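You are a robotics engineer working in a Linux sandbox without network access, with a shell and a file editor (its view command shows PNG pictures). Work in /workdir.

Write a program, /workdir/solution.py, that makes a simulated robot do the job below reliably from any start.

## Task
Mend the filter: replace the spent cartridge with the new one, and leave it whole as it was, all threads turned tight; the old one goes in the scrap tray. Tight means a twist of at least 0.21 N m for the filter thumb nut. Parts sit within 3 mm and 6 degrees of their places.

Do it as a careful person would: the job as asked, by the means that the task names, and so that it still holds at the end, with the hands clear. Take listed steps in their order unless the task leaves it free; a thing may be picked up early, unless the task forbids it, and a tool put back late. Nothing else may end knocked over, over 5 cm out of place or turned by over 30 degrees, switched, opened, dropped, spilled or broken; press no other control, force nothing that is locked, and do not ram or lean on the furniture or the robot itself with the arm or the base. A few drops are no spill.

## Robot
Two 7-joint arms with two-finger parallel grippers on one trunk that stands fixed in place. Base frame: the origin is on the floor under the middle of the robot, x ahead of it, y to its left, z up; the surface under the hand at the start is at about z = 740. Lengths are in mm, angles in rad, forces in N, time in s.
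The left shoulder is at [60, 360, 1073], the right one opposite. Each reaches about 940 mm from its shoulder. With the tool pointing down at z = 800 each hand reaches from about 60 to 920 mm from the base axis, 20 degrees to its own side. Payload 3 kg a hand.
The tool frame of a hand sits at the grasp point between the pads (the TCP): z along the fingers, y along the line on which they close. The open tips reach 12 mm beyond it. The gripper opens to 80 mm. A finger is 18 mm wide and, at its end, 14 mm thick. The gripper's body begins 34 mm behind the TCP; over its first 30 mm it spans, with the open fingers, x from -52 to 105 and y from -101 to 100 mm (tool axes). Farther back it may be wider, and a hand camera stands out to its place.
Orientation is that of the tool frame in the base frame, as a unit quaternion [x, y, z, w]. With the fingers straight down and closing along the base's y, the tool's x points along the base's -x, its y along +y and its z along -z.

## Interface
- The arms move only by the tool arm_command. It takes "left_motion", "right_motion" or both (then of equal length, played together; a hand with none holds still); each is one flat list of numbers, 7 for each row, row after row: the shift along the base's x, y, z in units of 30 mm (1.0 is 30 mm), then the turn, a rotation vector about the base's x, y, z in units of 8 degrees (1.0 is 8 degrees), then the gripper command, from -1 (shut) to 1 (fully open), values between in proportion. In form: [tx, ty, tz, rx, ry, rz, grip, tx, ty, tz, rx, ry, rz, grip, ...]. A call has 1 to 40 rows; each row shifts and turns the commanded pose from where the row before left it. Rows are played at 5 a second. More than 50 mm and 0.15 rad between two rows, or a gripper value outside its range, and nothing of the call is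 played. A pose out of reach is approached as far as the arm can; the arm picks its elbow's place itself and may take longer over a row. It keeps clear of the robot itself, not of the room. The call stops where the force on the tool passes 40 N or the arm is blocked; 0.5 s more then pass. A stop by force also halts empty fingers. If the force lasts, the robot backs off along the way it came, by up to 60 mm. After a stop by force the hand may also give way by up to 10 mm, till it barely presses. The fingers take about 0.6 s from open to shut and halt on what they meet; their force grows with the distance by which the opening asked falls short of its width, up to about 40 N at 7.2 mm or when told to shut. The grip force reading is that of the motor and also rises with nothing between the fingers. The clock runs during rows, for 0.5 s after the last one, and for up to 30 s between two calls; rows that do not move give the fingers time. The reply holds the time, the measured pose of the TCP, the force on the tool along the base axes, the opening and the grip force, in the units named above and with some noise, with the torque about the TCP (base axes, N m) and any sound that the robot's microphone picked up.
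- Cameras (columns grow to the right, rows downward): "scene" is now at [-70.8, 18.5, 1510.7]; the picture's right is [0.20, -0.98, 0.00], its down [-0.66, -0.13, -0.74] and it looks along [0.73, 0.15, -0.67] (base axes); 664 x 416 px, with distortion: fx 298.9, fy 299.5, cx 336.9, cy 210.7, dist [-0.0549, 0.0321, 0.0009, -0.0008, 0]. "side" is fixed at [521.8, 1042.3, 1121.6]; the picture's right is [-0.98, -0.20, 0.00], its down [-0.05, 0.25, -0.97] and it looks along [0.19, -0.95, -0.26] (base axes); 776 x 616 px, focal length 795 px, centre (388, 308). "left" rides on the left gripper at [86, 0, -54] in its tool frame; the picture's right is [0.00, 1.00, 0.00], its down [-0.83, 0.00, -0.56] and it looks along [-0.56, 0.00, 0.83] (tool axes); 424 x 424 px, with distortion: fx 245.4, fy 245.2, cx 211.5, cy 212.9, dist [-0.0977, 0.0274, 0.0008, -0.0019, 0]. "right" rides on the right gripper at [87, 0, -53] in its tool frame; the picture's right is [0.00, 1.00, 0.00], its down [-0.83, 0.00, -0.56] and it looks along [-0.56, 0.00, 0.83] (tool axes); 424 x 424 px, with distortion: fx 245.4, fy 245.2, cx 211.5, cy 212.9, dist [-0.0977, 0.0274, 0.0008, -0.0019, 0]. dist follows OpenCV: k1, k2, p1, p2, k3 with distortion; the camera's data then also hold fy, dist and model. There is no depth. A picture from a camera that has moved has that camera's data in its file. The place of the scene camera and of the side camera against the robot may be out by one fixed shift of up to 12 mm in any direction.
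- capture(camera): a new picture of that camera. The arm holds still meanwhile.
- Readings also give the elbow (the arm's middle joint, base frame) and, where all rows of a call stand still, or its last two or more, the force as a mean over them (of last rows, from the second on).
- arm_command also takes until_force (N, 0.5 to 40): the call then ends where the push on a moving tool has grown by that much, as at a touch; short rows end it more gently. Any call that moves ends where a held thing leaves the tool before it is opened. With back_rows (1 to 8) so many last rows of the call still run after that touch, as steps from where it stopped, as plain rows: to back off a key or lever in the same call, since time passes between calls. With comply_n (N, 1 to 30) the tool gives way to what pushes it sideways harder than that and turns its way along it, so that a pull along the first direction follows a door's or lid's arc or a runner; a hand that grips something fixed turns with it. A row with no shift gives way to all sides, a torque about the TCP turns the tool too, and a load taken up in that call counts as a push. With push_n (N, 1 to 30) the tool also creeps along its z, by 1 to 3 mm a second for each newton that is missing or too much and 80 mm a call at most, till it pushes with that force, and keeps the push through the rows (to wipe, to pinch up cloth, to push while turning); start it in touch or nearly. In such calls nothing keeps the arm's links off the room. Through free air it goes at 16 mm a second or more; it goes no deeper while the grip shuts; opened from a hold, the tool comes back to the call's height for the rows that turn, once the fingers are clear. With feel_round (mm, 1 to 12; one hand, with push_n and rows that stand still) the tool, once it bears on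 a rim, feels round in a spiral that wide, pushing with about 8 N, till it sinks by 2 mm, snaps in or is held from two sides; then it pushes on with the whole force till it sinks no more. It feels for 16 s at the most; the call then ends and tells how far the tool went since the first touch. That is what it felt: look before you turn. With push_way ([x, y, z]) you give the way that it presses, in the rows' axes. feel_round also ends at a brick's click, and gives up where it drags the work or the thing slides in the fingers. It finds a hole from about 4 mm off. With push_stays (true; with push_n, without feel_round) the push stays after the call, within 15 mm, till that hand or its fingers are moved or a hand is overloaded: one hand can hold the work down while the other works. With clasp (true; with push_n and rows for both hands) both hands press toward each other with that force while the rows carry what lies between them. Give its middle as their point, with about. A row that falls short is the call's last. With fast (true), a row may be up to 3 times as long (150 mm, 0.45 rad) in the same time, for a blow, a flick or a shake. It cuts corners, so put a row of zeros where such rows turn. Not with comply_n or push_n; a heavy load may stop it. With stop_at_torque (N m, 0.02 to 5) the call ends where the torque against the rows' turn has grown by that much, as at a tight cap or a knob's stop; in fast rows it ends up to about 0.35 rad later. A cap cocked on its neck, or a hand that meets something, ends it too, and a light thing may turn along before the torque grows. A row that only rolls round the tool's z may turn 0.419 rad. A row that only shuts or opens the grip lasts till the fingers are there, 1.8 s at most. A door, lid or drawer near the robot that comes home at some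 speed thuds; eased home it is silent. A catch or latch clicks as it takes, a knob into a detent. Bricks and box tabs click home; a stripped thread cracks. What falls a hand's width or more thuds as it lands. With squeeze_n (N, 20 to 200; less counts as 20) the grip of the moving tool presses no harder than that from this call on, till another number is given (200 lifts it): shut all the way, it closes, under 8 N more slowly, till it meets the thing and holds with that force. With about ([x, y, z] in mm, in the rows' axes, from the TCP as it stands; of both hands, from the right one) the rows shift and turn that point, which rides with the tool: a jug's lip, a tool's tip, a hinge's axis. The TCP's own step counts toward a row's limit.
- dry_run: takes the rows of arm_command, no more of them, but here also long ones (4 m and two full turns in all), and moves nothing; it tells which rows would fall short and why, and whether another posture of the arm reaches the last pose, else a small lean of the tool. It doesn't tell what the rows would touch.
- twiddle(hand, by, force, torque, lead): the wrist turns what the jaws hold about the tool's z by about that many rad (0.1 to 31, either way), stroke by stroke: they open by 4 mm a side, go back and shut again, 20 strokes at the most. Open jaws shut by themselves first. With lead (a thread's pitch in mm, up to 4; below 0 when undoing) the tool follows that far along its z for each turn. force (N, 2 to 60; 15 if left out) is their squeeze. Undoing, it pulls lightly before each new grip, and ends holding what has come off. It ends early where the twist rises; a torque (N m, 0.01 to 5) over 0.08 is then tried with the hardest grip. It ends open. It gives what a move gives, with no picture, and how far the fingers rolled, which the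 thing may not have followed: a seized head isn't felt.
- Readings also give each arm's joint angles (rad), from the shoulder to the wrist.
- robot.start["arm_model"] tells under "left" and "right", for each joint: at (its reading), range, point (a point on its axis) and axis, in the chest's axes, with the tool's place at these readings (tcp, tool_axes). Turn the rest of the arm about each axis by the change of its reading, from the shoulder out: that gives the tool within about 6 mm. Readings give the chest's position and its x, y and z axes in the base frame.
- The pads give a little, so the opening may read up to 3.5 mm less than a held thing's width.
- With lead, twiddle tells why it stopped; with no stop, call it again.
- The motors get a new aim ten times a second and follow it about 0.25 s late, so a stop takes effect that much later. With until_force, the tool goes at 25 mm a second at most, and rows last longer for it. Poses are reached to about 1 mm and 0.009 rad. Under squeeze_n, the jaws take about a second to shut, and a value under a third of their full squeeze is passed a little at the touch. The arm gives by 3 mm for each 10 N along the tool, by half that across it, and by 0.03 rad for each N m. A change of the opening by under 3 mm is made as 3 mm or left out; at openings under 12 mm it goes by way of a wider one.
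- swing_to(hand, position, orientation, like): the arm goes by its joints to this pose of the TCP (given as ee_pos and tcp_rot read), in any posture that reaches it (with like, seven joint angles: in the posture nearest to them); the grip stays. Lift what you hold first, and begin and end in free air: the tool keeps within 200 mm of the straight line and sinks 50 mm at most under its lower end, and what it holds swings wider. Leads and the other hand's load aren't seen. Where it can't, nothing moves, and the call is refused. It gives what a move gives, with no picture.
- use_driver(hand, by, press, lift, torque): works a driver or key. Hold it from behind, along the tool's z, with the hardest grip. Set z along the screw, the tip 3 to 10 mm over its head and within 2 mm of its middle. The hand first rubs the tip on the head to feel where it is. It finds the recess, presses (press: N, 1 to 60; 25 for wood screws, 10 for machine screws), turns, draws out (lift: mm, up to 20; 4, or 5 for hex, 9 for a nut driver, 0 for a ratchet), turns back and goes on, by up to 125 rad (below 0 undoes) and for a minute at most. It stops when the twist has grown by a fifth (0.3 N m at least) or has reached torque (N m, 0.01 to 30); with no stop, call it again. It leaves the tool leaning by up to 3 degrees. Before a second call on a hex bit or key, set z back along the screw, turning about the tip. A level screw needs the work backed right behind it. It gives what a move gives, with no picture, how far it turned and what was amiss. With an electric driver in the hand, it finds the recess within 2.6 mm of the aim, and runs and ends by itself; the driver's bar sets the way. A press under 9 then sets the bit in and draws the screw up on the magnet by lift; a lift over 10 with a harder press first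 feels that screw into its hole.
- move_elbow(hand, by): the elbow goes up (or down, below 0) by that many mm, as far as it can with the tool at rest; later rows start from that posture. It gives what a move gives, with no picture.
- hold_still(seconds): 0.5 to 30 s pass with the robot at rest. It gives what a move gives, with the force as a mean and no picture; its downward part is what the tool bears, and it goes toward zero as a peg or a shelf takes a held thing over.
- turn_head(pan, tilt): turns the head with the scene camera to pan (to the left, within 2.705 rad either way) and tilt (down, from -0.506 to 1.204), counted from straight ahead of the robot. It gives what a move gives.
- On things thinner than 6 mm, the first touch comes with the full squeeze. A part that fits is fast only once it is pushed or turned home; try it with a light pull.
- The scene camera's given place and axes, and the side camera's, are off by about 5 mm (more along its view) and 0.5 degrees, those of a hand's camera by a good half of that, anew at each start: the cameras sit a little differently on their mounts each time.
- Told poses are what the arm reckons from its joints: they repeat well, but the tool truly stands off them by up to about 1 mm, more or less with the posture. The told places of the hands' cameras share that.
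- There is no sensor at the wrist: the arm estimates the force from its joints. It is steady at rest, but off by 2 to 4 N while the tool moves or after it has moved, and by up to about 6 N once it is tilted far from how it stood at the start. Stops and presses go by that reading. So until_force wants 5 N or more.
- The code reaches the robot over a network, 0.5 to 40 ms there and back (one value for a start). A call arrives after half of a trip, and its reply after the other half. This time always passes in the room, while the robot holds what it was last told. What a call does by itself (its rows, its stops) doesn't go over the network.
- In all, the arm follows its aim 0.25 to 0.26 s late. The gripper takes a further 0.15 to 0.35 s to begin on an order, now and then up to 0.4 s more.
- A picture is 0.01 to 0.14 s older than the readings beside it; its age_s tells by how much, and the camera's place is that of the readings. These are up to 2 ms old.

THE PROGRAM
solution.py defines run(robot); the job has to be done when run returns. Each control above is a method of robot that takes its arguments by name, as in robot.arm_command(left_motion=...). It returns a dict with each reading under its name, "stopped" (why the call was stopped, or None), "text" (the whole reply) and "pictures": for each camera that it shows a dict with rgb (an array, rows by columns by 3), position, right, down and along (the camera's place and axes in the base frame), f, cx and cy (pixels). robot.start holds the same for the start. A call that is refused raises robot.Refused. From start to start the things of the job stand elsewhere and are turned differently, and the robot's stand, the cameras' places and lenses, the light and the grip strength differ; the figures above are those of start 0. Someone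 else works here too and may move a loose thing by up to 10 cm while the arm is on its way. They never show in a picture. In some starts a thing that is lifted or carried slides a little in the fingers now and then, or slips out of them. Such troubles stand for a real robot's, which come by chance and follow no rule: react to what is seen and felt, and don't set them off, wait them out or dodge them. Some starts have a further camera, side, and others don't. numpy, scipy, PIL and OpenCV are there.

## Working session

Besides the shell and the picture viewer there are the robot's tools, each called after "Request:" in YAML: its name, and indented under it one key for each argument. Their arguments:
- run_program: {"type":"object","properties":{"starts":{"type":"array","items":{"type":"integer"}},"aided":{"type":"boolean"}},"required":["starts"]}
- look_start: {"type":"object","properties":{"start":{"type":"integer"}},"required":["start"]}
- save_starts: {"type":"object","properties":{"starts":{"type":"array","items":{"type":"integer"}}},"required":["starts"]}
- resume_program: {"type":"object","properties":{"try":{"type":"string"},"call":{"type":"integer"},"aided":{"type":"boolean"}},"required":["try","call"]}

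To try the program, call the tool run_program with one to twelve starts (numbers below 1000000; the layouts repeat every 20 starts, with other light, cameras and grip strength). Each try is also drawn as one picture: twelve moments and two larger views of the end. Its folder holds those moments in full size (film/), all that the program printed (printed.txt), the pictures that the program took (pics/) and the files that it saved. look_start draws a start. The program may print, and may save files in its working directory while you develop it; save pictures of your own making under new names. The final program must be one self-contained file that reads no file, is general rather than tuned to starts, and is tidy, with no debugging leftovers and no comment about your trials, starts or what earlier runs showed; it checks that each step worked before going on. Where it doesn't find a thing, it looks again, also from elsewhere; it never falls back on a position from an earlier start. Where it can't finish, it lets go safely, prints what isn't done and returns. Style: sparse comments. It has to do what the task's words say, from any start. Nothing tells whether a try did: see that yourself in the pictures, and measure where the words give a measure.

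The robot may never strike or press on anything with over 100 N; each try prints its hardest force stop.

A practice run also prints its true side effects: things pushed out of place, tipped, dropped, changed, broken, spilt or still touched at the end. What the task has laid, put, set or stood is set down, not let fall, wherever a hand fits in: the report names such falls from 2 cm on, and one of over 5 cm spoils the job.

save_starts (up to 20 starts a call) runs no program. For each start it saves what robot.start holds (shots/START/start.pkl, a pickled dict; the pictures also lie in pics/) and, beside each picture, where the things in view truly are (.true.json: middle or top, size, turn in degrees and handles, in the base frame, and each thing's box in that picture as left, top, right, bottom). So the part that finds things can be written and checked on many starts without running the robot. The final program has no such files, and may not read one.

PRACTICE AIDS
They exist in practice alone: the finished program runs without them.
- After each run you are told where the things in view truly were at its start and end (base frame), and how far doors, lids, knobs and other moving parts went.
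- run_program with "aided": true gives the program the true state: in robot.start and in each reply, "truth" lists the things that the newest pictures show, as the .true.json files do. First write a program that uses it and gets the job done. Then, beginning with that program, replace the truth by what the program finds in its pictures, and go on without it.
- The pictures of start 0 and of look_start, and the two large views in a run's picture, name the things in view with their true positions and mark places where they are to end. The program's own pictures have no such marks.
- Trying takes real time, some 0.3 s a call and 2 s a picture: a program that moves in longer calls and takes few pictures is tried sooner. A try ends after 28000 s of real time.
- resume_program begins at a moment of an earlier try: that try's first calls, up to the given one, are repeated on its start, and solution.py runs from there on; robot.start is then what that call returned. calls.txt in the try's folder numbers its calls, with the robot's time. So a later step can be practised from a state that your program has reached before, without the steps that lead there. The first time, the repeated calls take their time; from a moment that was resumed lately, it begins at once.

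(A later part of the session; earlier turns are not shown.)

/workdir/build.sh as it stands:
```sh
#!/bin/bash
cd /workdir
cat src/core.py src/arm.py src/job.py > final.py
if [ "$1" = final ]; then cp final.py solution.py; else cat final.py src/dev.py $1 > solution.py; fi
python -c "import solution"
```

```bash
cd /workdir && cat src/job.py
```

```text
# ---------------------------------------------------------------- the job

TIGHT = 0.25  # N m, a margin over the 0.21 that is asked for
ALL_ROUND = np.arange(-180, 180, 15.0)
TILTS = (0, 45, -45, 20, -20, 35, -35, -50, 10, -10, 55)
Grasp = namedtuple('Grasp', 'cost at angles width opening axis')


def release_tilt(part, tilt):
    """The tool's tilt for letting go of a part that is upright at `tilt`, and how far the part then leans."""
    stances, slack = (((0, 35), (90, 22), (180, 35)), 11) if part.tall else (((0, 22), (180, 22)), 70)
    for lean, highest in stances:
        wanted = tilt - lean * np.sign(tilt)
        chosen = np.clip(wanted, -50, highest)
        if abs(wanted - chosen) <= slack:
            return chosen, lean + abs(wanted - chosen)
    return 0, np.inf


class Job:
    def __init__(self, robot):
        self.robot = robot
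        self.bench = Bench()
        self.arms = [Arm(robot, 'left'), Arm(robot, 'right')]
        self.doubted = self.gauged = np.zeros(6)
        self.empty_grips = []

    # ------------------------------------------------------------ getting about

    def travel(self, goal, angles, retries=2):
        """Takes the tool to the goal, or as near over it as is clear. A load goes low and slowly."""
        arm = self.arm
        n = int(max(apart(goal, arm.at) / 20, np.max(np.abs(angles - arm.angles)) / 7)) + 2
        points, turns = arm.arc(goal, n), np.linspace(arm.angles, angles, n)
        need = np.array([p[2] + self.bench.rise(arm.points(p, a), 13, 19) for p, a in zip(points, turns)])
        if need.max() > 1200:
            raise OutOfReach('there is no clear way')
        need[1:], need[:-1] = np.maximum(need[1:], need[:-1]), np.maximum(need[:-1], need[1:])
        need = np.maximum(need, min(arm.at[2], goal[2]) if arm.part else points[:, 2])
        need[[0, -1]] = np.maximum(need[[0, -1]], points[[0, -1], 2])
        steps = np.arange(n)
        points[:, 2] = np.max(need - 25 * abs(steps[:, None] - steps), 1)
        if points[0, 2] > arm.at[2] + 1:
            arm.lift(points[0, 2] - arm.at[2], 15 if arm.part else 25)
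        try:
            arm.cruise(list(zip(points, turns))[1:], retries > 0)
        except OutOfReach:
            if not retries:
                raise
            self.untwist()
            self.travel(goal, angles, retries - 1)

    def untwist(self):
        """Rises into free air and brings the arm back to its usual posture there."""
        arm = self.arm
        with suppress(OutOfReach):
            arm.lift(max(self.bench.rise(arm.points(arm.at, arm.angles), 150, 70), 0), 25)
            arm.swing(arm.at, arm.angles)

    def retire(self):
        """Takes the empty hand out of the way, and the arm back to its usual posture."""
        with suppress(OutOfReach, Blocked):
            self.travel(self.arm.home, np.zeros(2))
            if not self.arm.twisted():
                return
        self.arm.swing(self.arm.home, (0, 0))

    def use(self, arm, precisely=True):
        if arm is not self.arm:
            self.retire()
            self.arm = arm
        if precisely and arm.mount is None:
            self.calibrate()

    def peer(self, point, distance, slant, yaws=(0,)):
        """A picture of the point from that distance and slant, at the first yaw that leaves the hand clear."""
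        arm, options = self.arm, []
        arm.opening = 80.0
        ways = [(yaw, 0) for yaw in yaws if yaw in arm.windings(point, yaw)]
        for yaw, tilt in ways + [(arm.bearing(point), tilt) for tilt in (10, 20, 30, 40, 50)]:
            off = np.radians(max(slant - tilt, min(slant, 28)))
            sight = Arm.CAMERA + distance * np.array([-np.sin(off), 0, np.cos(off)])
            at = point[:3] - orientation(yaw, tilt).apply(sight)
            rise = max(self.bench.rise(arm.points(at, (yaw, tilt)), 13, 19), 0)
            if arm.spans(at + rise * UP, (yaw, tilt), 8):
                options.append((rise + len(options) + 3 * tilt, at, np.array([yaw, tilt], float)))
        if not options:
            raise OutOfReach(f'the {arm.side} hand can\'t get a look')
        arm.aim = min(options, key=lambda option: option[0])[1:]
        self.travel(*arm.aim)
        return arm.look()

    def overview(self):
        return self.peer(self.bench.place(-90, 0), 470, 26)

    def scene(self):
        return View(self.robot.capture(camera='scene')['pictures']['scene'])

    # ------------------------------------------------------------ finding things

    def first_looks(self):
        yield self.scene()
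        for self.arm in self.arms:
            yield self.peer(np.array([600.0, 120.0 * self.arm.sign, TABLE]), 500, 30)
            self.retire()
        for pan in (0.0, 0.5, -0.5):
            self.robot.turn_head(pan=pan, tilt=0.8)
            yield self.scene()

    def survey(self):
        bench = self.bench
        for self.arm in self.arms:
            self.retire()
        for view in self.first_looks():
            guess = best(bench.search(bench.head, view))
            if guess.score < POSSIBLE:
                continue
            self.use(min(self.arms, key=lambda arm: apart(arm.shoulder, guess.pose)), False)
            for shift in ([-90, 0, 0], [-110, 60, 0], [-110, -60, 0]):
                view = self.peer(guess.pose[:3] + shift, 490, 26)
                head = best(bench.search(bench.head, view, guess.pose))
                board = best(bench.search(bench.board, view, guess.pose))
                tray = best(bench.search(bench.tray, view))
                if min(head.score, board.score, tray.score) > LIKELY:
                    bench.put_head(head.pose)
                    bench.board.pose, bench.tray.pose = board.pose, tray.pose
                    new = best(bench.search(bench.new, view))
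                    bench.new.pose = new.pose if new.score > LIKELY else None
                    return
        raise Stuck('the filter, its board or the scrap tray was not found')

    def calibrate(self):
        """Finds how the hand's camera sits on its mount, from pictures of the filter from several sides."""
        arm, bench = self.arm, self.bench
        for _ in range(3):
            views = []
            for yaw, distance in ((0, 200), (65, 200), (65, 135), (0, 135), (-75, 135), (-75, 200)):
                slant = np.degrees(np.arcsin(Arm.CAMERA[0] / distance))
                yaw += 0.3 * arm.bearing(bench.head.pose)
                views.append(self.peer(np.r_[bench.head.pose[:2], 890], distance, slant, [yaw]))
                if len(views) == 1:
                    bench.track(bench.head, views[0], 2)
            tops = [part for part in bench.stack if part is not bench.bowl][-1:]
            head, slack = (self.gauged, 0.7) if apart(self.gauged, bench.head.pose) < 12 else (bench.head.pose, 5)

            def model(x):
                for view in views:
                    view.remount(x[:6])
                edges = outline(bench.head.shape, views, x[6:12])
                for part in tops:
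                    edges += outline(part.shape, views, np.r_[x[6:8], part.pose[2] + x[12], UP])
                return edges
            spread = [3, 3, 3, 0.01, 0.01, 0.01, slack, slack, 0, 0.1, 0.1, 0, 0.3]
            x = settle(model, np.r_[np.zeros(6), head, 0], spread, (12, 10, 8, 6, 4, 3, 2.5, 2.5))
            model(x)
            if min(agreement(bench.head.shape, view, x[6:12])[0] for view in views) > POSSIBLE:
                arm.mount, self.gauged = x[:6], np.r_[x[6:9], unit(x[9:12])]
                bench.put_head(self.gauged.copy())
                return
            bench.refresh(self.overview())
        raise Stuck('the filter can\'t be seen well enough')

    def examine(self, part, guess, bar=LIKELY):
        """Two close looks at a part that lies loose; sets its pose if they agree."""
        bench = self.bench
        for aside in (0, 50, -50):
            views = [self.peer(guess, 150 + part.height, 16)]
            matches = bench.search(part, views[0], guess)
            if best(matches).score < POSSIBLE:
                return False
            moved, guess = apart(matches[0].pose, guess), matches[0].pose
            if moved > 45:
                continue
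            part.pose, lying = guess, 30 < lean_of(guess) < 150
            way = lying * azimuth(guess[3:]) + aside
            yaws = sorted(range(-90, 91, 30), key=lambda yaw: abs((yaw - way + 90) % 180 - 90))
            views.append(self.peer(guess, 112 + 0.8 * part.height, 44, yaws))
            views = [bench.unexplained(view, part) for view in views]
            matches = [m for m in matches if apart(m.pose, guess) < 30] + bench.search(part, views[1], guess, 30)
            score, part.pose = self.weigh(part, views, matches)
            worse, better = sorted(merit(part, view, part.pose) for view in views)
            if score > bar and worse > bar - 0.12 or better > bar + 0.13 and worse > 0.2:
                if part is bench.bowl and lying:
                    self.find_closed_end(views)
                return True
            part.pose = None
        return False

    def find_closed_end(self, views):
        """Points the lying bowl's axis at its closed end, which is the bluer one."""
        pose = self.bench.bowl.pose
        top, foot = (rings(pose, [(r, z) for r in (9, 12, 16, 19)]) for z in (46, -46))
        if sum(view.blue(top) - view.blue(foot) for view in views) < 0:
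            pose[3:] *= -1

    def weigh(self, part, views, matches):
        """Of several readings of a part, the one that all views bear out best; it may lean on something."""
        resting = []
        for _, pose in matches:
            score, fitted = refine(part, views, pose, np.add(part.spread(pose), [0, 0, 0.7, 0, 0, 0]))
            fitted[2] = pose[2]
            resting.append(Match(score + part.handicap(fitted), fitted))
        resting.sort(key=lambda m: -m.score)
        plain, odd = resting[0], []
        for _, pose in resting[:5]:
            score, pose = refine(part, views, pose, [10, 10, 10, .4, .4, .4], (12, 10, 8, 6, 4, 3, 2.5))
            differs = abs(lean_of(pose) - lean_of(plain.pose)) > 7 or abs(pose[2] - plain.pose[2]) > 5
            if differs and self.bench.propped(part, pose):
                odd.append(Match(score + part.handicap(pose) - 0.07, pose))
        return best([plain, *odd])

    def veiled(self, view):
        """Whether the plate's yellow is dulled, as it is behind the bowl."""
        head = self.bench.head.pose
        near = azimuth(view.eye - head[:3])
        disc = np.r_[head[:2], self.bench.plate.seat - 3] + 17 * heading(near + np.arange(-80, 81, 10))
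        base = np.r_[head[:2], BASE] + 55 * heading(near + np.arange(-60, 61, 10))
        return view.blue(base) - view.blue(disc) < 0.8

    def height_on_rod(self, part, views):
        """The best match of a part that is threaded on the rod; its seat is favoured."""
        rises = np.arange(0, ROD_TOP + part.height / 2 - part.seat + 1)
        poses = self.bench.seated(part) + rises[:, None] * np.eye(6)[2]
        scores = np.mean([agreement(part.shape, view, poses) for view in views], 0)
        k = np.argmax(scores + 0.03 * (rises == 0))
        return Match(scores[k], poses[k])

    def examine_rod(self, part):
        """Looks at the filter from three sides; sets the part's pose if it is on the rod."""
        bench, views = self.bench, []
        for yaw, distance, slant in ((-55, 210, 30), (55, 190, 34), (0, 145, 38)):
            views.append(self.peer(np.r_[bench.head.pose[:2], 890], distance, slant, [yaw]))
            if len(views) == 1 and not bench.track(bench.head, views[0], 2):
                bench.refresh(self.overview())
                raise Setback('the filter is not where it was')
            part.pose = self.height_on_rod(part, views).pose
        head = refine(bench.head, views, bench.head.pose, bench.head.spread(bench.head.pose))
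        if head.score < POSSIBLE:
            raise Setback('the filter is not where it was')
        bench.put_head(head.pose)
        if part is bench.bowl:
            part.pose = self.seat_bowl() if sum(self.veiled(view) for view in views) > 1 else None
        else:
            match = self.height_on_rod(part, views)
            part.pose = match.pose if match.score > POSSIBLE else None
        return part.pose is not None

    def seat_bowl(self):
        """Feels for the top of the clear bowl. If it hangs on the rod's tip, centres it and lets it down."""
        arm, bench, bowl = self.arm, self.bench, self.bench.bowl
        seated = bowl.pose = bench.seated(bowl)
        top, axis = seated[2] + bowl.height / 2, seated[:3] * [1, 1, 0]
        for across in (0, 90, 0, 90, 0):
            angles = np.array([arm.bearing(seated) - across * arm.sign, 0])
            spot = axis - 18 * heading(angles[0]) + (top + 12 - 8) * UP
            self.travel(spot + 105 * UP, angles)
            arm.jaws(6)
            excess = arm.lower(spot, 5) - 8
            arm.lift(30)
            arm.jaws(80)
            if excess < 3:
                return seated if excess > -4 else None
            grip = axis + (seated[2] + bowl.grips[0]) * UP
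            arm.follow([(np.r_[axis[:2], arm.at[2]], angles)])
            arm.lower(grip + excess * UP, 5)
            arm.jaws(0, 20)
            arm.lower(grip, 1.5)
            arm.jaws(80)
            arm.lift(50)
        raise Setback('the bowl hangs askew on the rod')

    def lookouts(self, yaw):
        """Pictures that between them cover the table."""
        yield self.overview()
        places = (-260, 0), (-260, 280), (-260, -280), (60, -250), (60, 250), (-100, 400), (-100, -430), (230, -300)
        for place in places:
            point = self.bench.place(*place)
            nearer = min(self.arms, key=lambda arm: apart(arm.shoulder, point))
            if apart(self.arm.shoulder, point) > 850 or apart(nearer.home, point) < 170:
                self.use(nearer, False)
            with suppress(OutOfReach):
                yield self.peer(point, 380, 22, [yaw * np.sign(self.arm.bearing(point)), 0])

    def locate(self, part):
        """Finds a part afresh, with the hand that is then to move it."""
        bench = self.bench
        if self.arm.twisted():
            self.retire()
        if part in bench.stack:
            self.use(self.arm_for(part, bench.seated(part)))
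            if self.examine_rod(part):
                return
            bench.stack.remove(part)
        if not (self.comb(part, 0, LIKELY) or self.comb(part, 50, 0.4)):
            raise Stuck(f'the {part.name} was not found')

    def comb(self, part, yaw, bar):
        """Searches the table and the rod for a part; True once a close look matches it better than the bar."""
        bench, refuted = self.bench, [pose for sought, pose in self.empty_grips if sought is part]
        for count, view in enumerate(self.lookouts(yaw)):
            bench.refresh(view)
            guesses = [] if part.pose is None else [part.pose]
< truncated lines 306-504 >
...                 self.approach(part, over)
                    arm.follow(path, 3)
                    part.pose = rolled
                    self.grip(part, grasp)
                    return True
        return False

    def grip_nut(self):
        arm, bench = self.arm, self.bench
        at = np.r_[bench.head.pose[:2], bench.nut.pose[2] + bench.nut.grips[0]]
        arm.opening = 48.0
        self.travel(at, np.array([arm.bearing(at) - 30 * arm.sign, 0]))
        if arm.lower(at, 5) > 3:
            raise Setback('the hand met something at the thumb nut')

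    def unscrew(self):
        arm, nut = self.arm, self.bench.nut
        self.grip_nut()
        for force in (30, 30, 30, 40, 50, 60):
            stopped = arm.twiddle(by=-31.0, force=force, lead=-1.25)
            if stopped:
                break
        if 'come off' not in (stopped or '') or abs(arm.jaws(0) - nut.width) > 4:
            raise Setback('the thumb nut did not come off')
        nut.pose = np.r_[arm.at - nut.grips[0] * UP, UP]
        self.lifted(nut)

    # ------------------------------------------------------------ putting down

    def upright_tilt(self):
        return np.degrees(np.arctan2(-self.arm.hold[3], -self.arm.hold[5]))

    def placing(self, spots, handy=False):
        """A pose of the tool that puts the held part down on one of the spots, if need be handy for the next grasp."""
        arm, part = self.arm, self.arm.part
        tilt, lean = release_tilt(part, self.upright_tilt())
        lying = 80 < lean < 100
        for spot in spots:
            def cost(yaw):
                axis = orientation(yaw, tilt).apply(arm.hold[3:])
                return abs(azimuth(axis)) if lying else arm.awkward(spot, yaw, tilt)
            for yaw in sorted(arm.windings(spot, *ALL_ROUND), key=cost)[:12]:
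                angles = np.array([yaw, tilt])
                pose = turned(orientation(*angles), arm.hold)
                at = np.r_[spot[:2], self.bench.floor(spot) + part.rest(lean_of(pose))] - pose[:3]
                pose[:3] += at
                if handy and not any(self.clear_grasps(self.arm_for(part, pose), part, pose, (), 55 + 105 * lying)):
                    continue
                if (self.bench.rise(arm.points(at, angles, part.width + 20), 6, 0) < 0.5
                        and arm.reaches([(at + 60 * UP, angles), (at, angles)])):
                    return at, angles
        return None, None

    def set_down(self, at, angles):
        arm, part = self.arm, self.arm.part
        self.travel(at, angles)
        if not 0 < arm.lower(at - (16 + arm.slid) * UP, 1.5) < 44 + arm.slid:
            raise Setback(f'the {part.name} did not come to stand')
        self.let_go()

    def let_go(self):
        arm, part = self.arm, self.arm.part
        part.pose = turned(arm.turn, arm.hold, arm.at)
        arm.jaws(min(arm.reading('gripper_width') + 26, 80))
        arm.lift(max(self.bench.rise(arm.points(arm.at, arm.angles), 20, 15), 15), 10)

    def free_spots(self, part, tilt=0, next_tilt=0):
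        """Bare places, the handiest for letting go and for taking again at these tilts first."""
        bench = self.bench
        before_board = product((-180, -210, -240, -270), range(-330, 331, 15))
        on_board = product((-60, -20, 20), range(-240, -170, 15)) if part.tilt else []
        spots = np.array([bench.place(*spot) for spot in (*before_board, *on_board)])
        room = [(bench.head.pose, 200), (bench.tray.pose, 170)]
        room += [(p.pose, 155 if p.tall or part.tall else 90) for p in bench.loose()]
        if part.tall:
            visits = [(self.arm, bench.tray.pose)]
            if bench.new in bench.loose():
                visits.append((self.arm_for(bench.new, bench.new.pose), bench.new.pose))
            room += [(arm.wrist(at, (0.6 * arm.bearing(at), 45)), 155) for arm, at in visits]
        elif bench.bowl in bench.stack:
            room.append((self.free_spots(bench.bowl)[0], 155))
        cost = apart(spots, bench.head.pose) + sum(6 * np.maximum(wanted - apart(spots, at), 0) for at, wanted in room)
        cost += sum(4 * np.maximum(abs(apart(spots, arm.shoulder) - 560) - 180, 0) for arm in self.arms)
        cost += [1200 * (not self.arm.suits(spot + 60 * UP, tilt))
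                 + 500 * (not any(arm.suits(spot + 60 * UP, next_tilt) for arm in self.arms)) for spot in spots]
        return spots[np.argsort(cost)[np.arange(13) ** 2]]

    def set_aside(self):
        """Puts the held part on a free spot, or else where the hand is."""
        arm, part = self.arm, self.arm.part
        tilt, lean = release_tilt(part, self.upright_tilt())
        spots = self.free_spots(part, tilt, -45 if 80 < lean < 100 else part.tilt)
        for attempt in range(3):
            at, angles = self.placing(spots, handy=part.tall and attempt == 0)
            if at is not None:
                return self.set_down(at, angles)
            if attempt == 1:
                self.untwist()
        arm.lower(np.r_[arm.at[:2], TABLE], 2.5)
        self.let_go()
        arm.unfit.add(part)
        raise Setback(f'there was no free place for the {part.name}')

    def scrap(self):
        arm, bench = self.arm, self.bench
        for _ in range(3):
            aim = bench.tray.pose[:3].copy()
            at, angles = self.placing([aim, aim + 15 * unit(arm.at - aim)])
            if at is None:
                break
            self.travel(at + 85 * UP, np.minimum(angles, (np.inf, 20)))
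            bench.track(bench.tray, arm.look(), 8)
            if apart(bench.tray.pose, aim) < 1:
                return self.set_down(at, angles)
        self.set_aside()

    # ------------------------------------------------------------ building up

    def check_hold(self):
        """Measures how far the part has slid down in the fingers."""
        arm, part = self.arm, self.arm.part
        if arm.reading('gripper_width') < arm.gripped - 3 and self.foot() > ROD_TOP:
            raise Setback(f'the {part.name} is barely held')
        turn = Rot.from_quat(arm.reading('tcp_rot'))
        slides = np.arange(-2, part.height / 2 + 12 + turn.apply(arm.hold[:3])[2] + part.tilt / 9, 0.5)
        if len(slides) < 12:
            return
        poses = turned(turn, arm.hold, arm.reading('ee_pos')) - slides[:, None] * np.eye(6)[2]
        scores = agreement(part.shape[:1], arm.look(close=True), poses)
        if scores.max() > max(POSSIBLE, scores[slides <= 2].max() + 0.06):
            arm.slid += slides[scores.argmax()]
            arm.hold[:3] -= slides[scores.argmax()] * turn.inv().apply(UP)

    def over_rod(self, angles, foot):
        """Where the TCP is when the held part's foot is on the rod's axis at that height."""
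        pose = turned(orientation(*angles), self.arm.hold)
        return np.r_[self.bench.head.pose[:2], foot + self.arm.part.height / 2] - pose[:3]

    def fit(self):
        """Threads the held part onto the rod."""
        arm, bench, part = self.arm, self.bench, self.arm.part
        seat = part.seat - part.height / 2 + 8 * (part is bench.nut)
        for yaw in sorted(np.arange(-90, 91, 15.0), key=lambda y: arm.awkward(bench.head.pose, y, part.tilt)):
            angles = np.array([yaw, part.tilt], float)
            low, high = self.over_rod(angles, seat), self.over_rod(angles, ROD_TOP + 20)
            if (bench.rise(arm.points(low, angles, part.width + 20, False), 2, 0) < 3
                    and arm.reaches([(high, angles), (low, angles)])):
                break
        else:
            arm.unfit.add(part)
            self.set_aside()
            raise Setback(f'the {arm.side} hand can\'t bring the {part.name} to the rod')
        self.travel(high - 3.4 * part.tilt * heading(yaw), angles)
        self.check_hold()
        bench.track(bench.head, arm.look(), 4 if part.tilt else 1.5)
        self.travel(self.over_rod(angles, ROD_TOP + 20), angles)
        if part.tilt:
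            self.check_hold()
        for shift in (0, -4, 4):
            arm.follow([(self.over_rod(angles, min(self.foot(), ROD_TOP + 8)) + shift * heading(yaw), angles)], 10)
            if self.thread(seat):
                break
            arm.lift(6)
        else:
            raise Setback(f'the {part.name} did not go onto the rod')
        if part is bench.nut and self.foot() < part.seat - part.height / 2 + 2:
            raise Setback('the thumb nut slid past the thread')
        bench.stack.append(part)
        self.let_go()

    def thread(self, seat):
        """Lowers the held part to its seat, feeling round where it catches; True if it got past the rod's tip."""
        arm = self.arm
        past = seat + 9 if arm.part is self.bench.bowl else ROD_TOP - 6
        for feels in range(4):
            if not arm.lower(arm.at - (self.foot() - seat + 12 + arm.slid) * UP, 2.5):
                raise Setback(f'the {arm.part.name} did not come to rest on the filter')
            if self.foot() > seat + 3:
                self.check_hold()
            if self.foot() < seat + 4 or feels >= (3 if self.foot() < past else 1):
                return self.foot() < past
            arm.send([[0] * 6] * 3, push_n=10, feel_round=5, push_way=[0, 0, -1])
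            arm.adopt(arm.reply)
            arm.lift(1)

    def foot(self):
        arm = self.arm
        return turned(arm.turn, arm.hold, arm.at)[2] - arm.part.height / 2

    def run_down(self):
        """Screws the nut on until it bears; True if it is then at its seat."""
        arm, nut = self.arm, self.bench.nut
        self.grip_nut()
        for _ in range(5):
            if arm.twiddle(by=31.0, force=30, lead=1.25, torque=0.33):
                break
        arm.jaws(50)
        if not self.examine_rod(nut):
            raise Setback('the thumb nut is not on the rod')
        return nut.pose[2] - nut.seat <= 2

    def twist(self):
        """Rolls the tool a little clockwise and returns the torque that it then feels."""
        self.arm.send([[0, 0, 0, 0, 0, -2.5 / 8]])
        return self.arm.reading('torque')[2]

    def pull_tight(self):
        """A last firm stroke; True if the nut resists it with more than the twist that the task asks for."""
        arm = self.arm
        self.grip_nut()
        idle = np.mean([self.twist() for _ in range(8)][1:])
        arm.jaws(0, 200)
        felt = [self.twist() - idle for _ in range(6)]
        while len(felt) < 14 and np.mean(felt[-5:]) < TIGHT:
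            felt.append(self.twist() - idle)
        arm.jaws(50)
        arm.adopt(arm.reply)
        return np.mean(felt[-5:]) >= TIGHT

    # ------------------------------------------------------------ the steps

    def recover(self, setback=None):
        """Gets the hand empty and clear."""
        arm = self.arm
        if isinstance(setback, (OutOfReach, Blocked)) and arm.aim:
            arm.balked = [*arm.balked[-2:], arm.aim]
        if arm.part:
            return self.set_aside()
        slip = isinstance(setback, Slip)
        arm.jaws(80 if slip else min(max(arm.opening, arm.reading('gripper_width') + 16), 80))
        with suppress(OutOfReach):
            arm.lift(max(min(990 - arm.at[2], 150), 0), 15)
        if isinstance(setback, OutOfReach):
            self.retire()
        if slip and apart(arm.at, self.bench.head.pose) < 50:
            self.bench.stack.append(setback.part)

    def persist(self, step, *parts):
        """Repeats a step until it reports that it is done."""
        trouble = None
        for _ in range(12):
            try:
                if trouble:
                    self.recover(trouble)
                trouble = None
                if step(*parts):
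                    return
            except Setback as setback:
                trouble = setback
                print('Setback:', setback)
        raise Stuck(trouble or 'it does not stay in place')

    def take_off(self, part):
        bench = self.bench
        self.locate(part)
        if part not in bench.stack and lean_of(part.pose) < 5 and apart(part.pose, bench.head.pose) > 150:
            return True
        self.take(part)
        upright = abs(self.upright_tilt() - part.tilt) < 3
        self.set_aside()
        return upright

    def throw_out(self, part):
        self.locate(part)
        if part not in self.bench.stack and self.bench.in_tray(part):
            return True
        self.take(part)
        self.scrap()

    def put_on(self, part):
        bench = self.bench
        self.locate(part)
        if part in bench.stack and part.pose[2] - part.seat < (12 if part is bench.nut else 6):
            return True
        lean = lean_of(part.pose)
        ready = part not in bench.stack and (lean < 4 or part.two_ended and abs(lean - 90) < 4)
        missing = [p for p in bench.under(part) if p not in bench.stack]
        if missing and ready and apart(part.pose, bench.head.pose) > 150:
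            self.persist(self.put_on, missing[0])
            return False
        if ready and part.tilt:
            bench.track(bench.head, self.peer(bench.seated(part), 260, 19), 1)
        self.take(part)
        if ready and not missing and abs(self.upright_tilt() - part.tilt) < 3:
            self.fit()
        else:
            self.set_aside()
        return False

    def screw_on(self, part):
        if not self.put_on(part):
            return False
        if self.run_down():
            return self.pull_tight()
        self.persist(self.take_off, part)
        self.persist(self.take_off, self.bench.bowl)
        return False

    def steps(self):
        b = self.bench
        return [('take off the thumb nut', self.take_off, b.nut), ('take off the bowl', self.take_off, b.bowl),
                ('take off the pressure plate', self.take_off, b.plate),
                ('put the spent cartridge in the scrap tray', self.throw_out, b.spent),
                ('fit the new cartridge', self.put_on, b.new), ('fit the pressure plate', self.put_on, b.plate),
                ('fit the bowl', self.put_on, b.bowl), ('screw the thumb nut tight', self.screw_on, b.nut),
                ('see that the spent cartridge is still in the tray', self.throw_out, b.spent)]

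    def finish(self):
        """Leaves the hand empty and out of the way."""
        for _ in range(2):
            try:
                if self.arm.part or self.arm.opening < 20:
                    self.recover()
                return self.retire()
            except (Setback, Stuck, self.robot.Refused) as error:
                print('While clearing the hand:', error)


def run(robot):
    job = Job(robot)
    todo = job.steps()
    try:
        job.survey()
        while todo:
            job.persist(*todo[0][1:])
            todo.pop(0)
        print('The filter has its new cartridge and is tight; the spent one is in the scrap tray.')
    except (Setback, Stuck, robot.Refused) as error:
        print(f'Stopped, because {error}. Not done:', '; '.join(name for name, _, _ in todo))
    job.finish()
```

```bash
cd /workdir && sed -n 300,506p src/job.py; cat drops3.py
```

```text
    def comb(self, part, yaw, bar):
        """Searches the table and the rod for a part; True once a close look matches it better than the bar."""
        bench, refuted = self.bench, [pose for sought, pose in self.empty_grips if sought is part]
        for count, view in enumerate(self.lookouts(yaw)):
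            bench.refresh(view)
            guesses = [] if part.pose is None else [part.pose]
            part.pose = None
            for score, pose in bench.search(part, view):
                tries = sum(apart(pose, other) < 40 for other in refuted + 2 * guesses)
                if score > POSSIBLE and tries < 2:
                    guesses.append(pose)
            for guess in guesses[:2]:
                self.use(self.arm_for(part, guess))
                with suppress(OutOfReach):
                    if self.examine(part, guess, bar):
                        return True
                part.pose = None
                refuted.append(guess)
            if count == 0 and len(bench.stack) == len(bench.under(part)):
                self.use(self.arm_for(part, bench.seated(part)))
                if self.examine_rod(part):
                    bench.stack.append(part)
                    return True
        return False

    def arm_for(self, part, pose):
        """The left arm, unless the right one gets better to the part at that pose, or on to where it belongs."""
        bench = self.bench
        goal = bench.tray.pose if part is bench.spent else np.r_[bench.head.pose[:2], ROD_TOP + part.height]
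        tilt = -45 if part.tall and 30 < lean_of(pose) < 150 else part.tilt
        if part is bench.spent and apart(pose, goal) < 60:
            tilt = 0

        def fitness(arm):
            def gets_to(target, tilt):
                return arm.spans(target[:3] + 20 * UP, (arm.bearing(target), tilt), 5)
            return (gets_to(pose, max(0.6 * tilt, 0)), gets_to(goal, 0.6 * part.tilt), part not in arm.unfit,
                    arm.suits(pose[:3] + 23 * UP, tilt), arm.side == 'left')
        return max(self.arms, key=fitness)

    # ------------------------------------------------------------ taking

    def grasps(self, arm, part, pose):
        """Ways to take a part at this pose; those are cheap from which it can well be stood up."""
        centre, axis, lean = pose[:3], pose[3:], lean_of(pose)
        level = not 12 < lean < 155
        ways = ALL_ROUND if level else azimuth(axis) + np.array([0, 180, 20, 200, -20, 160])
        for yaw, tilt in product(arm.windings(centre, *ways), TILTS):
            skew = 0 if level else abs(axis @ heading(yaw + 90))
            upright_at = (tilt + np.degrees(np.arctan2(axis @ heading(yaw), axis[2])) * (lean > 12) + 180) % 360 - 180
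            last_tilt, last_lean = release_tilt(part, upright_at)
            cost = abs(tilt) / 4 + arm.awkward(centre, yaw, tilt) + 600 * skew
            if abs(upright_at - part.tilt) > 3:
                cost += 60 + 3 * last_lean * (abs(upright_at) < 175) + abs(last_tilt - part.tilt * (last_lean < 45))
            if tilt > 0 or abs(yaw - arm.bearing(centre)) > 90:
                cost += 600 * arm.cramped(centre + 23 * UP, abs(tilt))
            width = 2 * part.radius
            heights = [np.interp(90 - abs(90 - abs(upright_at)), (0, 45), part.grips) - 20 * skew * part.tall]
            if lean > 155:
                heights[0] *= -1
            elif part.tall and last_lean > 45:
                heights = part.height * np.array([0.1, -0.1, 0.33, -0.33])
            elif part.tall or lean < 12 or abs(upright_at) < 25:
                width = part.width
            else:
                heights = [np.mean(part.profile[part.profile[:, 0] > part.radius - 1, 1])]
            for k, height in enumerate(heights if np.isfinite(cost) else []):
                yield Grasp(cost + 20 * k, centre + height * axis, np.array([yaw, tilt], float),
                            width, width + 30 * skew, axis)

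    def clear_grasps(self, arm, part, pose, without=(), dearest=np.inf):
        """The grasps that have room, the cheapest first, with the fingers opened as far as there is room for."""
        lean = lean_of(pose)
        poses = [pose, pose * [1, 1, 1, -1, -1, -1]] if part.two_ended and lean > 25 else [pose]
        for grasp in sorted((g for pose in poses for g in self.grasps(arm, part, pose)), key=lambda g: g.cost):
            if grasp.cost > dearest or not arm.spans(grasp.at, grasp.angles):
                continue
            for opening in np.minimum([grasp.opening + 26, grasp.opening + 12], 80):
                swept = np.concatenate([arm.points(grasp.at, grasp.angles, w, False) for w in (opening, grasp.width)])
                rise = self.bench.rise(swept, 4, 2, [part, *without])
                if rise < (8 if part.tall or 12 < lean < 155 else 2.5):
                    yield grasp._replace(at=grasp.at + max(rise, 0) * UP, opening=opening)
                    break

    def choose_grasp(self, part, *without):
        for grasp in self.clear_grasps(self.arm, part, part.pose, without):
            if self.arm.reaches([(grasp.at + 70 * UP, grasp.angles), (grasp.at, grasp.angles)]):
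                return grasp
        return None

    def confirm(self, part):
        """Checks that a part is still there, unless a fresh search has already refuted that doubt."""
        thing = self.bench.head if part in self.bench.stack else part
        if apart(thing.pose, self.doubted) < 3:
            return
        view = self.arm.look(close=thing is part)
        seen = refine(thing, [view], thing.pose, [5, 5, 0, 0, 0, 0])
        if view.share(thing) > 0.7 and (seen.score < 0.4 or apart(seen.pose, thing.pose) > 4):
            self.doubted = thing.pose.copy()
            raise Setback(f'the {thing.name} has moved')

    def take(self, part):
        if part is self.bench.nut and part in self.bench.stack:
            return self.unscrew()
        grasp = self.choose_grasp(part)
        if grasp is None:
            return self.make_room(part)
        self.approach(part, grasp)
        self.grip(part, grasp)
        if abs(self.upright_tilt()) > 174:
            self.turn_over()

    def approach(self, part, grasp):
        self.arm.opening = grasp.opening
        self.travel(grasp.at + max(part.height - 30, 45) * UP, grasp.angles)
        self.confirm(part)
        if self.arm.lower(grasp.at, 5) > 3:
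            raise Blocked(f'the hand met something at the {part.name}')
        if part not in self.bench.stack:
            self.confirm(part)

    def grip(self, part, grasp):
        width = self.arm.jaws(0)
        if width < 8 and part not in self.bench.stack:
            self.empty_grips.append((part, part.pose))
            part.pose = None
        if abs(width - grasp.width + 1) > 4:
            raise Setback(f'the fingers missed the {part.name}')
        part.pose[3:] = grasp.axis
        self.lifted(part)

    def turn_over(self):
        """Passes the held part to the other hand, which takes it by its other end."""
        giver, part = self.arm, self.arm.part
        taker, = (arm for arm in self.arms if arm is not giver)

        def pose(arm, distance, bank=90):
            return (np.array([430.0, 50 + distance * arm.sign, 1000.0]),
                    np.array([90 * (arm is giver), 0, bank]) * -arm.sign)
        taker.opening = min(part.width + 26, 80)
        try:
            for self.arm in (giver, taker):
                at, angles = pose(self.arm, 220, 0)
                self.travel(at, angles[:2])
                with suppress(OutOfReach):
                    self.arm.swing(at, angles)
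        finally:
            self.arm = giver
        try:
            giver.follow([pose(giver, 160), pose(giver, giver.hold[2])], 25)
            taker.follow([pose(taker, 160), pose(taker, part.grips[0] + 35)], 25)
            touched = taker.follow([pose(taker, part.grips[0])], 5, until_force=12)
            if touched or abs(taker.jaws(0, 20) - part.width) > 5:
                taker.jaws(80)
                raise Setback(f'the {part.name} could not be passed on')
            taker.grasp(part, turned(giver.turn, giver.hold, giver.at))
            giver.jaws(80)
            taker.jaws(0)
        finally:
            self.arm, idle = (giver, taker) if giver.part else (taker, giver)
            for arm in (idle, self.arm):
                arm.unbank(pose(arm, 160), pose(arm, 220, 0))
            self.arm, busy = idle, self.arm
            self.use(busy, False)

    def lifted(self, part):
        self.arm.grasp(part, part.pose)
        part.pose = None
        if part in self.bench.stack:
            self.bench.stack.remove(part)

    def make_room(self, part):
        """Moves away what keeps the hand from this part, a loose one or the top of the filter, or lifts it clear."""
        bench = self.bench
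        near = [p for p in bench.loose() if p is not part and apart(p.pose, part.pose) < 320]
        blocking = [p for p in near if self.choose_grasp(part, p)]
        if not blocking and self.choose_grasp(part, *near):
            blocking = near
        for other in sorted(blocking, key=lambda p: apart(p.pose, part.pose)):
            if self.examine(other, other.pose) and self.choose_grasp(other):
                self.take(other)
                self.set_aside()
                break
        else:
            if part.tall and 80 < lean_of(part.pose) < 100 and self.ease_out(part):
                self.set_aside()
            elif bench.stack and part not in bench.stack and self.choose_grasp(part, *bench.stack):
                top = bench.stack[-1]
                self.persist(self.throw_out if top is bench.spent else self.take_off, top)
        raise Setback(f'there was no room to take the {part.name}')

    def ease_out(self, part):
        """Takes a part that lies along a low wall: one finger reaches over the wall and rolls it clear first."""
        arm, bench = self.arm, self.bench
        for distance, side in product((18, 26), (90, -90)):
            shift = distance * heading(azimuth(part.pose[3:]) + side)
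            rolled = part.pose + np.r_[shift, 0, 0, 0]
            for grasp in self.clear_grasps(arm, part, rolled) if bench.has_room(part, rolled, 0.95) else ():
                over = grasp._replace(at=np.r_[(grasp.at - shift)[:2], part.pose[2] + 12 + 0.55 * part.radius],
                                      opening=part.width + 12)
                path = [(over.at + shift, grasp.angles), (grasp.at, grasp.angles)]
                square = grasp.angles[1] == 0 and abs(heading(grasp.angles[0]) @ shift) < 1
                if (square and bench.rise(arm.points(over.at, over.angles, over.opening), 4, 1, [part]) < 0.5
                        and arm.reaches(path)):
                    self.approach(part, over)
                    arm.follow(path, 3)
                    part.pose = rolled
_DROPS.update({('new cartridge',1):(60,260),('pressure plate',2):(60,330),('bowl',2):(60,330),('thumb nut',2):(60,330)})
```

```bash
cd /workdir && ./build.sh drops3.py && echo built
```

```text
built
```

Request:
run_program:
  starts: [12,5]
  aided: true

```text
start 12: the program ran to its end; ended at 1066 s after 478 calls; force stops 0; side effects: none; picture: runs/044_start12/film.png
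truly, at the start (base frame, mm): filter head middle [655.0, -69.0, 828.0], turned -108.0 degrees; new cartridge middle [524.0, -135.0, 786.0], turned 43.0 degrees; pressure plate middle [655.0, -69.0, 874.0], turned -108.0 degrees; filter bowl middle [655.0, -69.0, 840.0], turned -108.0 degrees; filter thumb nut middle [655.0, -69.0, 896.0], turned -108.0 degrees; spent cartridge middle [655.0, -69.0, 828.0], turned -108.0 degrees; scrap top [607.0, 117.0, 753.0], turned -93.0 degrees; water filter leaflet middle [902.0, 154.0, 873.0], turned -90.0 degrees; scrap tray middle [607.0, 117.0, 764.0], turned -93.0 degrees; filter parts board middle [635.0, -85.0, 744.0], turned -93.0 degrees
truly, at the end (base frame, mm): filter head middle [654.0, -70.0, 828.0], turned -108.0 degrees; new cartridge middle [653.0, -70.0, 828.0], turned 75.0 degrees; pressure plate middle [654.0, -70.0, 874.0], turned -123.0 degrees; filter bowl middle [655.0, -70.0, 840.0], turned -108.0 degrees; filter thumb nut middle [654.0, -70.0, 896.0], turned -112.0 degrees; spent cartridge middle [595.0, 117.0, 790.0], turned -92.0 degrees; scrap top [607.0, 117.0, 753.0], turned -93.0 degrees
Setback: the new cartridge slipped out
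Setback: the pressure plate slipped out
Setback: the bowl slipped out
Setback: the bowl has moved
Setback: the thumb nut slipped out
The filter has its new cartridge and is tight; the spent one is in the scrap tray.
cpu 70 pics 116

start 5: the program ran to its end; ended at 1027 s after 468 calls; force stops 0; side effects: none; picture: runs/044_start5/film.png
truly, at the start (base frame, mm): filter head middle [727.0, 63.0, 828.0], turned -74.0 degrees; new cartridge middle [632.0, -71.0, 786.0], turned -85.0 degrees; pressure plate middle [727.0, 63.0, 874.0], turned -74.0 degrees; filter bowl middle [727.0, 63.0, 840.0], turned -74.0 degrees; filter thumb nut middle [727.0, 63.0, 896.0], turned -74.0 degrees; spent cartridge middle [727.0, 63.0, 828.0], turned -74.0 degrees; scrap top [675.0, 261.0, 753.0], turned -86.0 degrees; scrap tray middle [675.0, 261.0, 764.0], turned -86.0 degrees; filter parts board middle [730.0, 65.0, 744.0], turned -86.0 degrees
truly, at the end (base frame, mm): filter head middle [727.0, 63.0, 828.0], turned -75.0 degrees; new cartridge middle [728.0, 63.0, 828.0], turned 161.0 degrees; pressure plate middle [727.0, 63.0, 874.0], turned -75.0 degrees; filter bowl middle [728.0, 64.0, 840.0], turned -75.0 degrees; filter thumb nut middle [727.0, 63.0, 896.0], turned -71.0 degrees; spent cartridge middle [669.0, 257.0, 790.0], turned -59.0 degrees; scrap top [675.0, 262.0, 753.0], turned -86.0 degrees
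Setback: the new cartridge slipped out
Setback: the pressure plate slipped out
Setback: the bowl slipped out
Setback: the thumb nut slipped out
The filter has its new cartridge and is tight; the spent one is in the scrap tray.
cpu 62 pics 112
```

```bash
cd /workdir && ./build.sh final && cat src/arm.py && python -m pyflakes solution.py 2>&1 | head
```

```text
# ---------------------------------------------------------------- the arms

class Setback(Exception):
    """A step went wrong in a way that another attempt may mend."""


class OutOfReach(Setback):
    """The arm can't go where it was sent."""


class Blocked(Setback):
    """The arm met something on its way."""


class Slip(Setback):
    def __init__(self, part):
        super().__init__(f'the {part.name} slipped out')
        self.part = part


class Stuck(Exception):
    """The job can't be finished."""


def orientation(yaw, tilt, bank=0):
    """The tool points down, turned by yaw; a tilt swings its tips ahead and its camera down, a bank to the left."""
    return Rot.from_euler('XZY', [bank, yaw, -tilt], degrees=True) * Rot.from_quat([0, 1, 0, 0])


def turned(turn, pose, shift=0):
    return np.r_[turn.apply(pose[:3]) + shift, turn.apply(pose[3:])]


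def hand_points(opening):
    """Points on the fingers, the gripper's body, its camera and its stem, in the tool frame."""
    body = [(x, y, -34 - 0.25 * abs(x)) for x in np.linspace(-52, 52, 11) for y in np.linspace(-101, 101, 21)]
    sides = [(x, y, z) for x in (-52, 52) for y in np.linspace(-101, 101, 17) for z in range(-106, -57, 12)]
    camera = [(x, y, z) for x, z in ((66, -38), (80, -34), (93, -34), (105, -34), (108, -52), (112, -70), (95, -88))
              for y in range(-22, 23, 11)]
    fingers = [(x, side * (opening / 2 + y), z) for side in (-1, 1) for x in (-9, 0, 9)
               for y, z in ((0, 12), (7, 12), (14, 12), (0, -5), (15, -8), (23, -19), (32, -30))]
    stem = [(*58 * way[:2], z) for way in heading(np.arange(0, 360, 10)) for z in range(-280, -120, 12)]
    return np.array(body + sides + camera + fingers + stem)


# The underside of the wrist's housing, which reaches far out to the side.
HOUSING = np.array([(x, y, -100 * (1 - (np.hypot(x, y) / 135) ** 3) ** (1 / 3))
                    for x in range(-132, 133, 12) for y in range(-132, 133, 12) if np.hypot(x, y) < 135])


class Arm:
    """One arm. Rows are relative, so it keeps the pose that was last asked for."""

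    CAMERA = np.array([86.0, 0.0, -54.0])

    def __init__(self, robot, side):
        self.robot, self.side = robot, side
        self.sign = 1 if side == 'left' else -1
        self.shoulder = np.array([60.0, 360.0 * self.sign, 1073.0])
        self.home = np.array([330.0, 340.0 * self.sign, 1150.0])
        self.opening = 80.0
        self.mount = None
        self.part = self.hold = None
        self.slid = self.gripped = 0.0
        self.aim, self.balked, self.unfit = None, [], set()
        self.adopt(robot.start)

    def reading(self, name):
        return np.array(self.reply[f'{self.side}_{name}'], float)

    def adopt(self, reply):
        self.reply = reply
        self.at, self.turn = self.reading('ee_pos'), Rot.from_quat(self.reading('tcp_rot'))
        _, across, along = self.turn.as_matrix().T
        wound = self.bearing(self.at) + self.sign * np.degrees(self.reading('joint angles')[6])
        yaw = wound + (azimuth(across) - 90 - wound + 180) % 360 - 180
        self.angles = np.array([yaw, np.degrees(np.arctan2(along @ heading(yaw), -along[2]))])

    def bearing(self, point):
        return azimuth(point[:2] - self.shoulder[:2])

    def arc(self, goal, n):
        """Points from here to the goal that keep their distance from the shoulder."""
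        ends = [(apart(point, self.shoulder), self.bearing(point), point[2]) for point in (self.at, goal)]
        radii, bearings, heights = np.linspace(*ends, n).T
        return self.shoulder * [1, 1, 0] + radii[:, None] * heading(bearings) + heights[:, None] * UP

    def windings(self, point, *yaws):
        """The ways to write these yaws that the last joint can turn to."""
        bearing = self.bearing(point)
        return [y for yaw in yaws for y in (yaw - 360, yaw, yaw + 360) if -198 < self.sign * (y - bearing) < 110]

    def awkward(self, point, yaw, tilt):
        """A small cost for turning the tool from its easiest yaw."""
        return abs(yaw - self.bearing(point) * abs(tilt) / 70) / 6

    def wrist(self, at, angles):
        """Where the last joint but one is at this pose of the tool."""
        along = orientation(*angles).apply(UP)
        flange = at[:3] - 207 * along
        return flange + 88 * unit(np.cross(np.cross(along, self.shoulder - flange), along))

    def elbow(self, wrist):
        """Where the raised elbow is when the wrist is there."""
        reach, upper, fore = wrist - self.shoulder, 327, 393
        span = np.linalg.norm(reach)
        bend = np.arccos(np.clip((span ** 2 + upper ** 2 - fore ** 2) / (2 * span * upper), -1, 1))
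        slope = np.arcsin(reach[2] / span) + bend
        return self.shoulder + upper * (np.cos(slope) * heading(azimuth(reach)) + np.sin(slope) * UP)

    def spans(self, at, angles, spare=0):
        """Whether the pose is in reach, spares the waiting hand and the wall at the elbow, and has not failed."""
        flange, wrist = at[:3] - 207 * orientation(*angles).apply(UP), self.wrist(at, angles)
        return (260 < np.linalg.norm(wrist - self.shoulder) < 710 - spare
                and apart(flange, self.home * [1, -1, 1]) > 170 and np.any(self.elbow(wrist)[:2] > (60, -410))
                and not any(apart(at, a) < 25 and np.all(abs(angles - b) < (40, 6)) for a, b in self.balked))

    def cramped(self, at, tilt):
        """Whether the wrist can't bend up enough for this tilt so near the shoulder. Only the left elbow may help."""
        wrist = self.wrist(at, (self.bearing(at), tilt))
        forearm = wrist - self.elbow(wrist)
        slant = np.degrees(np.arctan2(forearm @ heading(self.bearing(at)), -forearm[2]))
        return tilt - slant > (23 if self.side == 'left' else 18)

    def suits(self, at, tilt):
        return self.spans(at, (self.bearing(at), tilt), 5) and not self.cramped(at, tilt)

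    def points(self, at, angles, opening=None, loaded=True):
        points = hand_points(self.opening if opening is None else opening)
        if loaded and self.part:
            points = np.r_[points, self.part.points(self.hold)]
        return np.r_[orientation(*angles).apply(points) + at, HOUSING + self.wrist(at, angles)]

    def rows(self, path, step, degrees=8):
        rows, at, turn = [], self.at, self.turn
        for point, angles in path:
            shift, spin = point - at, (orientation(*angles) * turn.inv()).as_rotvec(degrees=True)
            n = int(np.ceil(max(np.linalg.norm(shift) / step, np.linalg.norm(spin) / degrees, 1)))
            rows += [[*shift / 30 / n, *spin / 8 / n]] * n
            at, turn = point, orientation(*angles)
        return rows

    def motion(self, rows):
        return {f'{self.side}_motion': [float(x) for row in rows for x in (*row, self.opening / 40 - 1)]}

    def reaches(self, path):
        """Whether the arm can go through these poses one after the other."""
        self.aim = path[-1]
        if not all(self.spans(*pose) for pose in path):
            return False
        steps = []
        for (a, turn_a), (b, turn_b) in zip([(self.at, self.angles), *path], path):
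            n = int(np.max(np.abs(np.subtract(turn_b, turn_a))) // 35) + 1
            steps += zip(np.linspace(a, b, n + 1)[1:], np.linspace(turn_a, turn_b, n + 1)[1:])
        try:
            return 'every row is in reach' in self.robot.dry_run(**self.motion(self.rows(steps, 2000, 90)))['text']
        except self.robot.Refused:
            return False

    def heed(self, reply):
        """Takes in the reply to a move; returns why the move was stopped, if it was."""
        self.reply, stopped = reply, reply['stopped']
        slipped = self.part and (self.reading('gripper_width') < 8 or 'left the tool' in (stopped or ''))
        if stopped or slipped:
            self.adopt(reply)
        if slipped:
            lost, self.part = self.part, None
            raise Slip(lost)
        return stopped

    def send(self, rows, **options):
        """Plays rows; True if a touch or a feel ended them."""
        for first in range(0, len(rows), 40):
            stopped = self.heed(self.robot.arm_command(**self.motion(rows[first:first + 40]), **options))
            if stopped and ('feel_round' in options or 'as was asked' in stopped):
                return True
            if stopped:
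                raise Blocked(stopped)
        return False

    def follow(self, path, step=30, **options):
        """Goes through (point, angles) poses; True if a touch ended it."""
        goal, angles = path[-1]
        far = np.linalg.norm(goal - self.at) > 3
        if self.send(self.rows(path, step), **options):
            return True
        self.adopt(self.reply)
        slack = (self.turn * orientation(*angles).inv()).as_rotvec()
        if np.linalg.norm(self.at - goal) > 4 or np.linalg.norm(slack) > 0.05:
            raise OutOfReach(f'the {self.side} arm fell short')
        self.at = goal + 0.5 * far * (self.at - goal)
        self.turn = Rot.from_rotvec(0.5 * far * slack) * orientation(*angles)
        self.angles = np.array(angles, float)
        return False

    def unbank(self, clear, upright):
        """Draws a level hand back and points it down again, even if its load slips meanwhile."""
        try:
            self.follow([clear, upright] if abs(self.turn.apply(UP)[2]) < 0.5 else [upright], 25)
        except Slip:
            self.follow([upright], 25)
        self.angles = self.angles[:2]

    def cruise(self, path, wary):
        """Follows a long path with the elbow up; the right one has a wall beside it and is watched all the way."""
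        done = 0
        while done < len(path):
            elbow, bearing = self.reading('elbow'), self.bearing(self.at)
            aside = (elbow - self.shoulder) @ heading(bearing - 90)
            winged = self.side == 'right' and (aside > 20 and elbow[1] < -395 or aside > 70 and bearing > 20)
            if winged or abs(aside) > 70 and not (done or self.part):
                with suppress(self.robot.Refused):
                    self.heed(self.robot.move_elbow(hand=self.side, by=200))
                    self.adopt(self.reply)
            if wary and winged and abs(self.reading('joint angles')[0]) > 1.3:
                raise OutOfReach('the shoulder is turning over')
            stage = len(path) if self.side == 'left' else 4 if elbow[1] > -340 else 2
            self.follow(path[done:done + stage], 11 if self.part else 33)
            done += stage

    def twisted(self):
        """Whether the upper arm or the forearm has rolled far from its usual posture."""
        return np.max(np.abs(self.reading('joint angles')[[2, 4]])) > 1.5

    def swing(self, at, angles):
        """Goes through free air by its joints, to end in its usual posture."""
        out = self.sign * np.radians(self.bearing(at))
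        like = [-out, 0, 0, 2.4, 0, 1, self.sign * np.radians(angles[0]) - out]
        try:
            stopped = self.heed(self.robot.swing_to(hand=self.side, position=at.tolist(), like=like,
                                                    orientation=orientation(*angles).as_quat().tolist()))
        except self.robot.Refused as refusal:
            raise OutOfReach(str(refusal))
        self.adopt(self.reply)
        if stopped:
            raise Setback(stopped)

    def lift(self, by, step=15):
        self.follow([(self.at + by * UP, self.angles)], step)

    def lower(self, goal, step):
        """Goes down to the goal or to a touch, which it tries twice; returns how far it stayed above the goal."""
        touched = np.inf
        while self.follow([(goal, self.angles)], step, until_force=7):
            above = self.at[2] - goal[2]
            if above < 1 or touched - above < 1.5:
                return above
            touched = above
            self.lift(2.5)
            step = min(step, 1.5)
        return 0.0

    def jaws(self, opening, squeeze=40):
        if opening:
            self.part = self.hold = None
        self.opening = opening
        self.send([[0] * 6], squeeze_n=squeeze)
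        return self.reading('gripper_width')

    def grasp(self, part, pose):
        """Notes that the shut fingers hold this part."""
        self.part, self.slid, self.gripped = part, 0.0, self.reading('gripper_width')
        self.hold = turned(self.turn.inv(), pose - np.r_[self.at, 0, 0, 0]) * [1, 0, 1, 1, 0, 1]
        self.hold[3:] = unit(self.hold[3:])

    def twiddle(self, **options):
        self.adopt(self.robot.twiddle(hand=self.side, **options))
        self.opening = float(self.reading('gripper_width'))
        return self.reply['stopped']

    def look(self, close=False):
        """A picture; what is close lies in the hand's shade, where its colour can't be trusted."""
        pic = self.robot.capture(camera=self.side)['pictures'][self.side]
        return View(pic, np.zeros(6) if self.mount is None else self.mount, self.reading('gripper_width'), not close)
python3.13: No module named pyflakes
```

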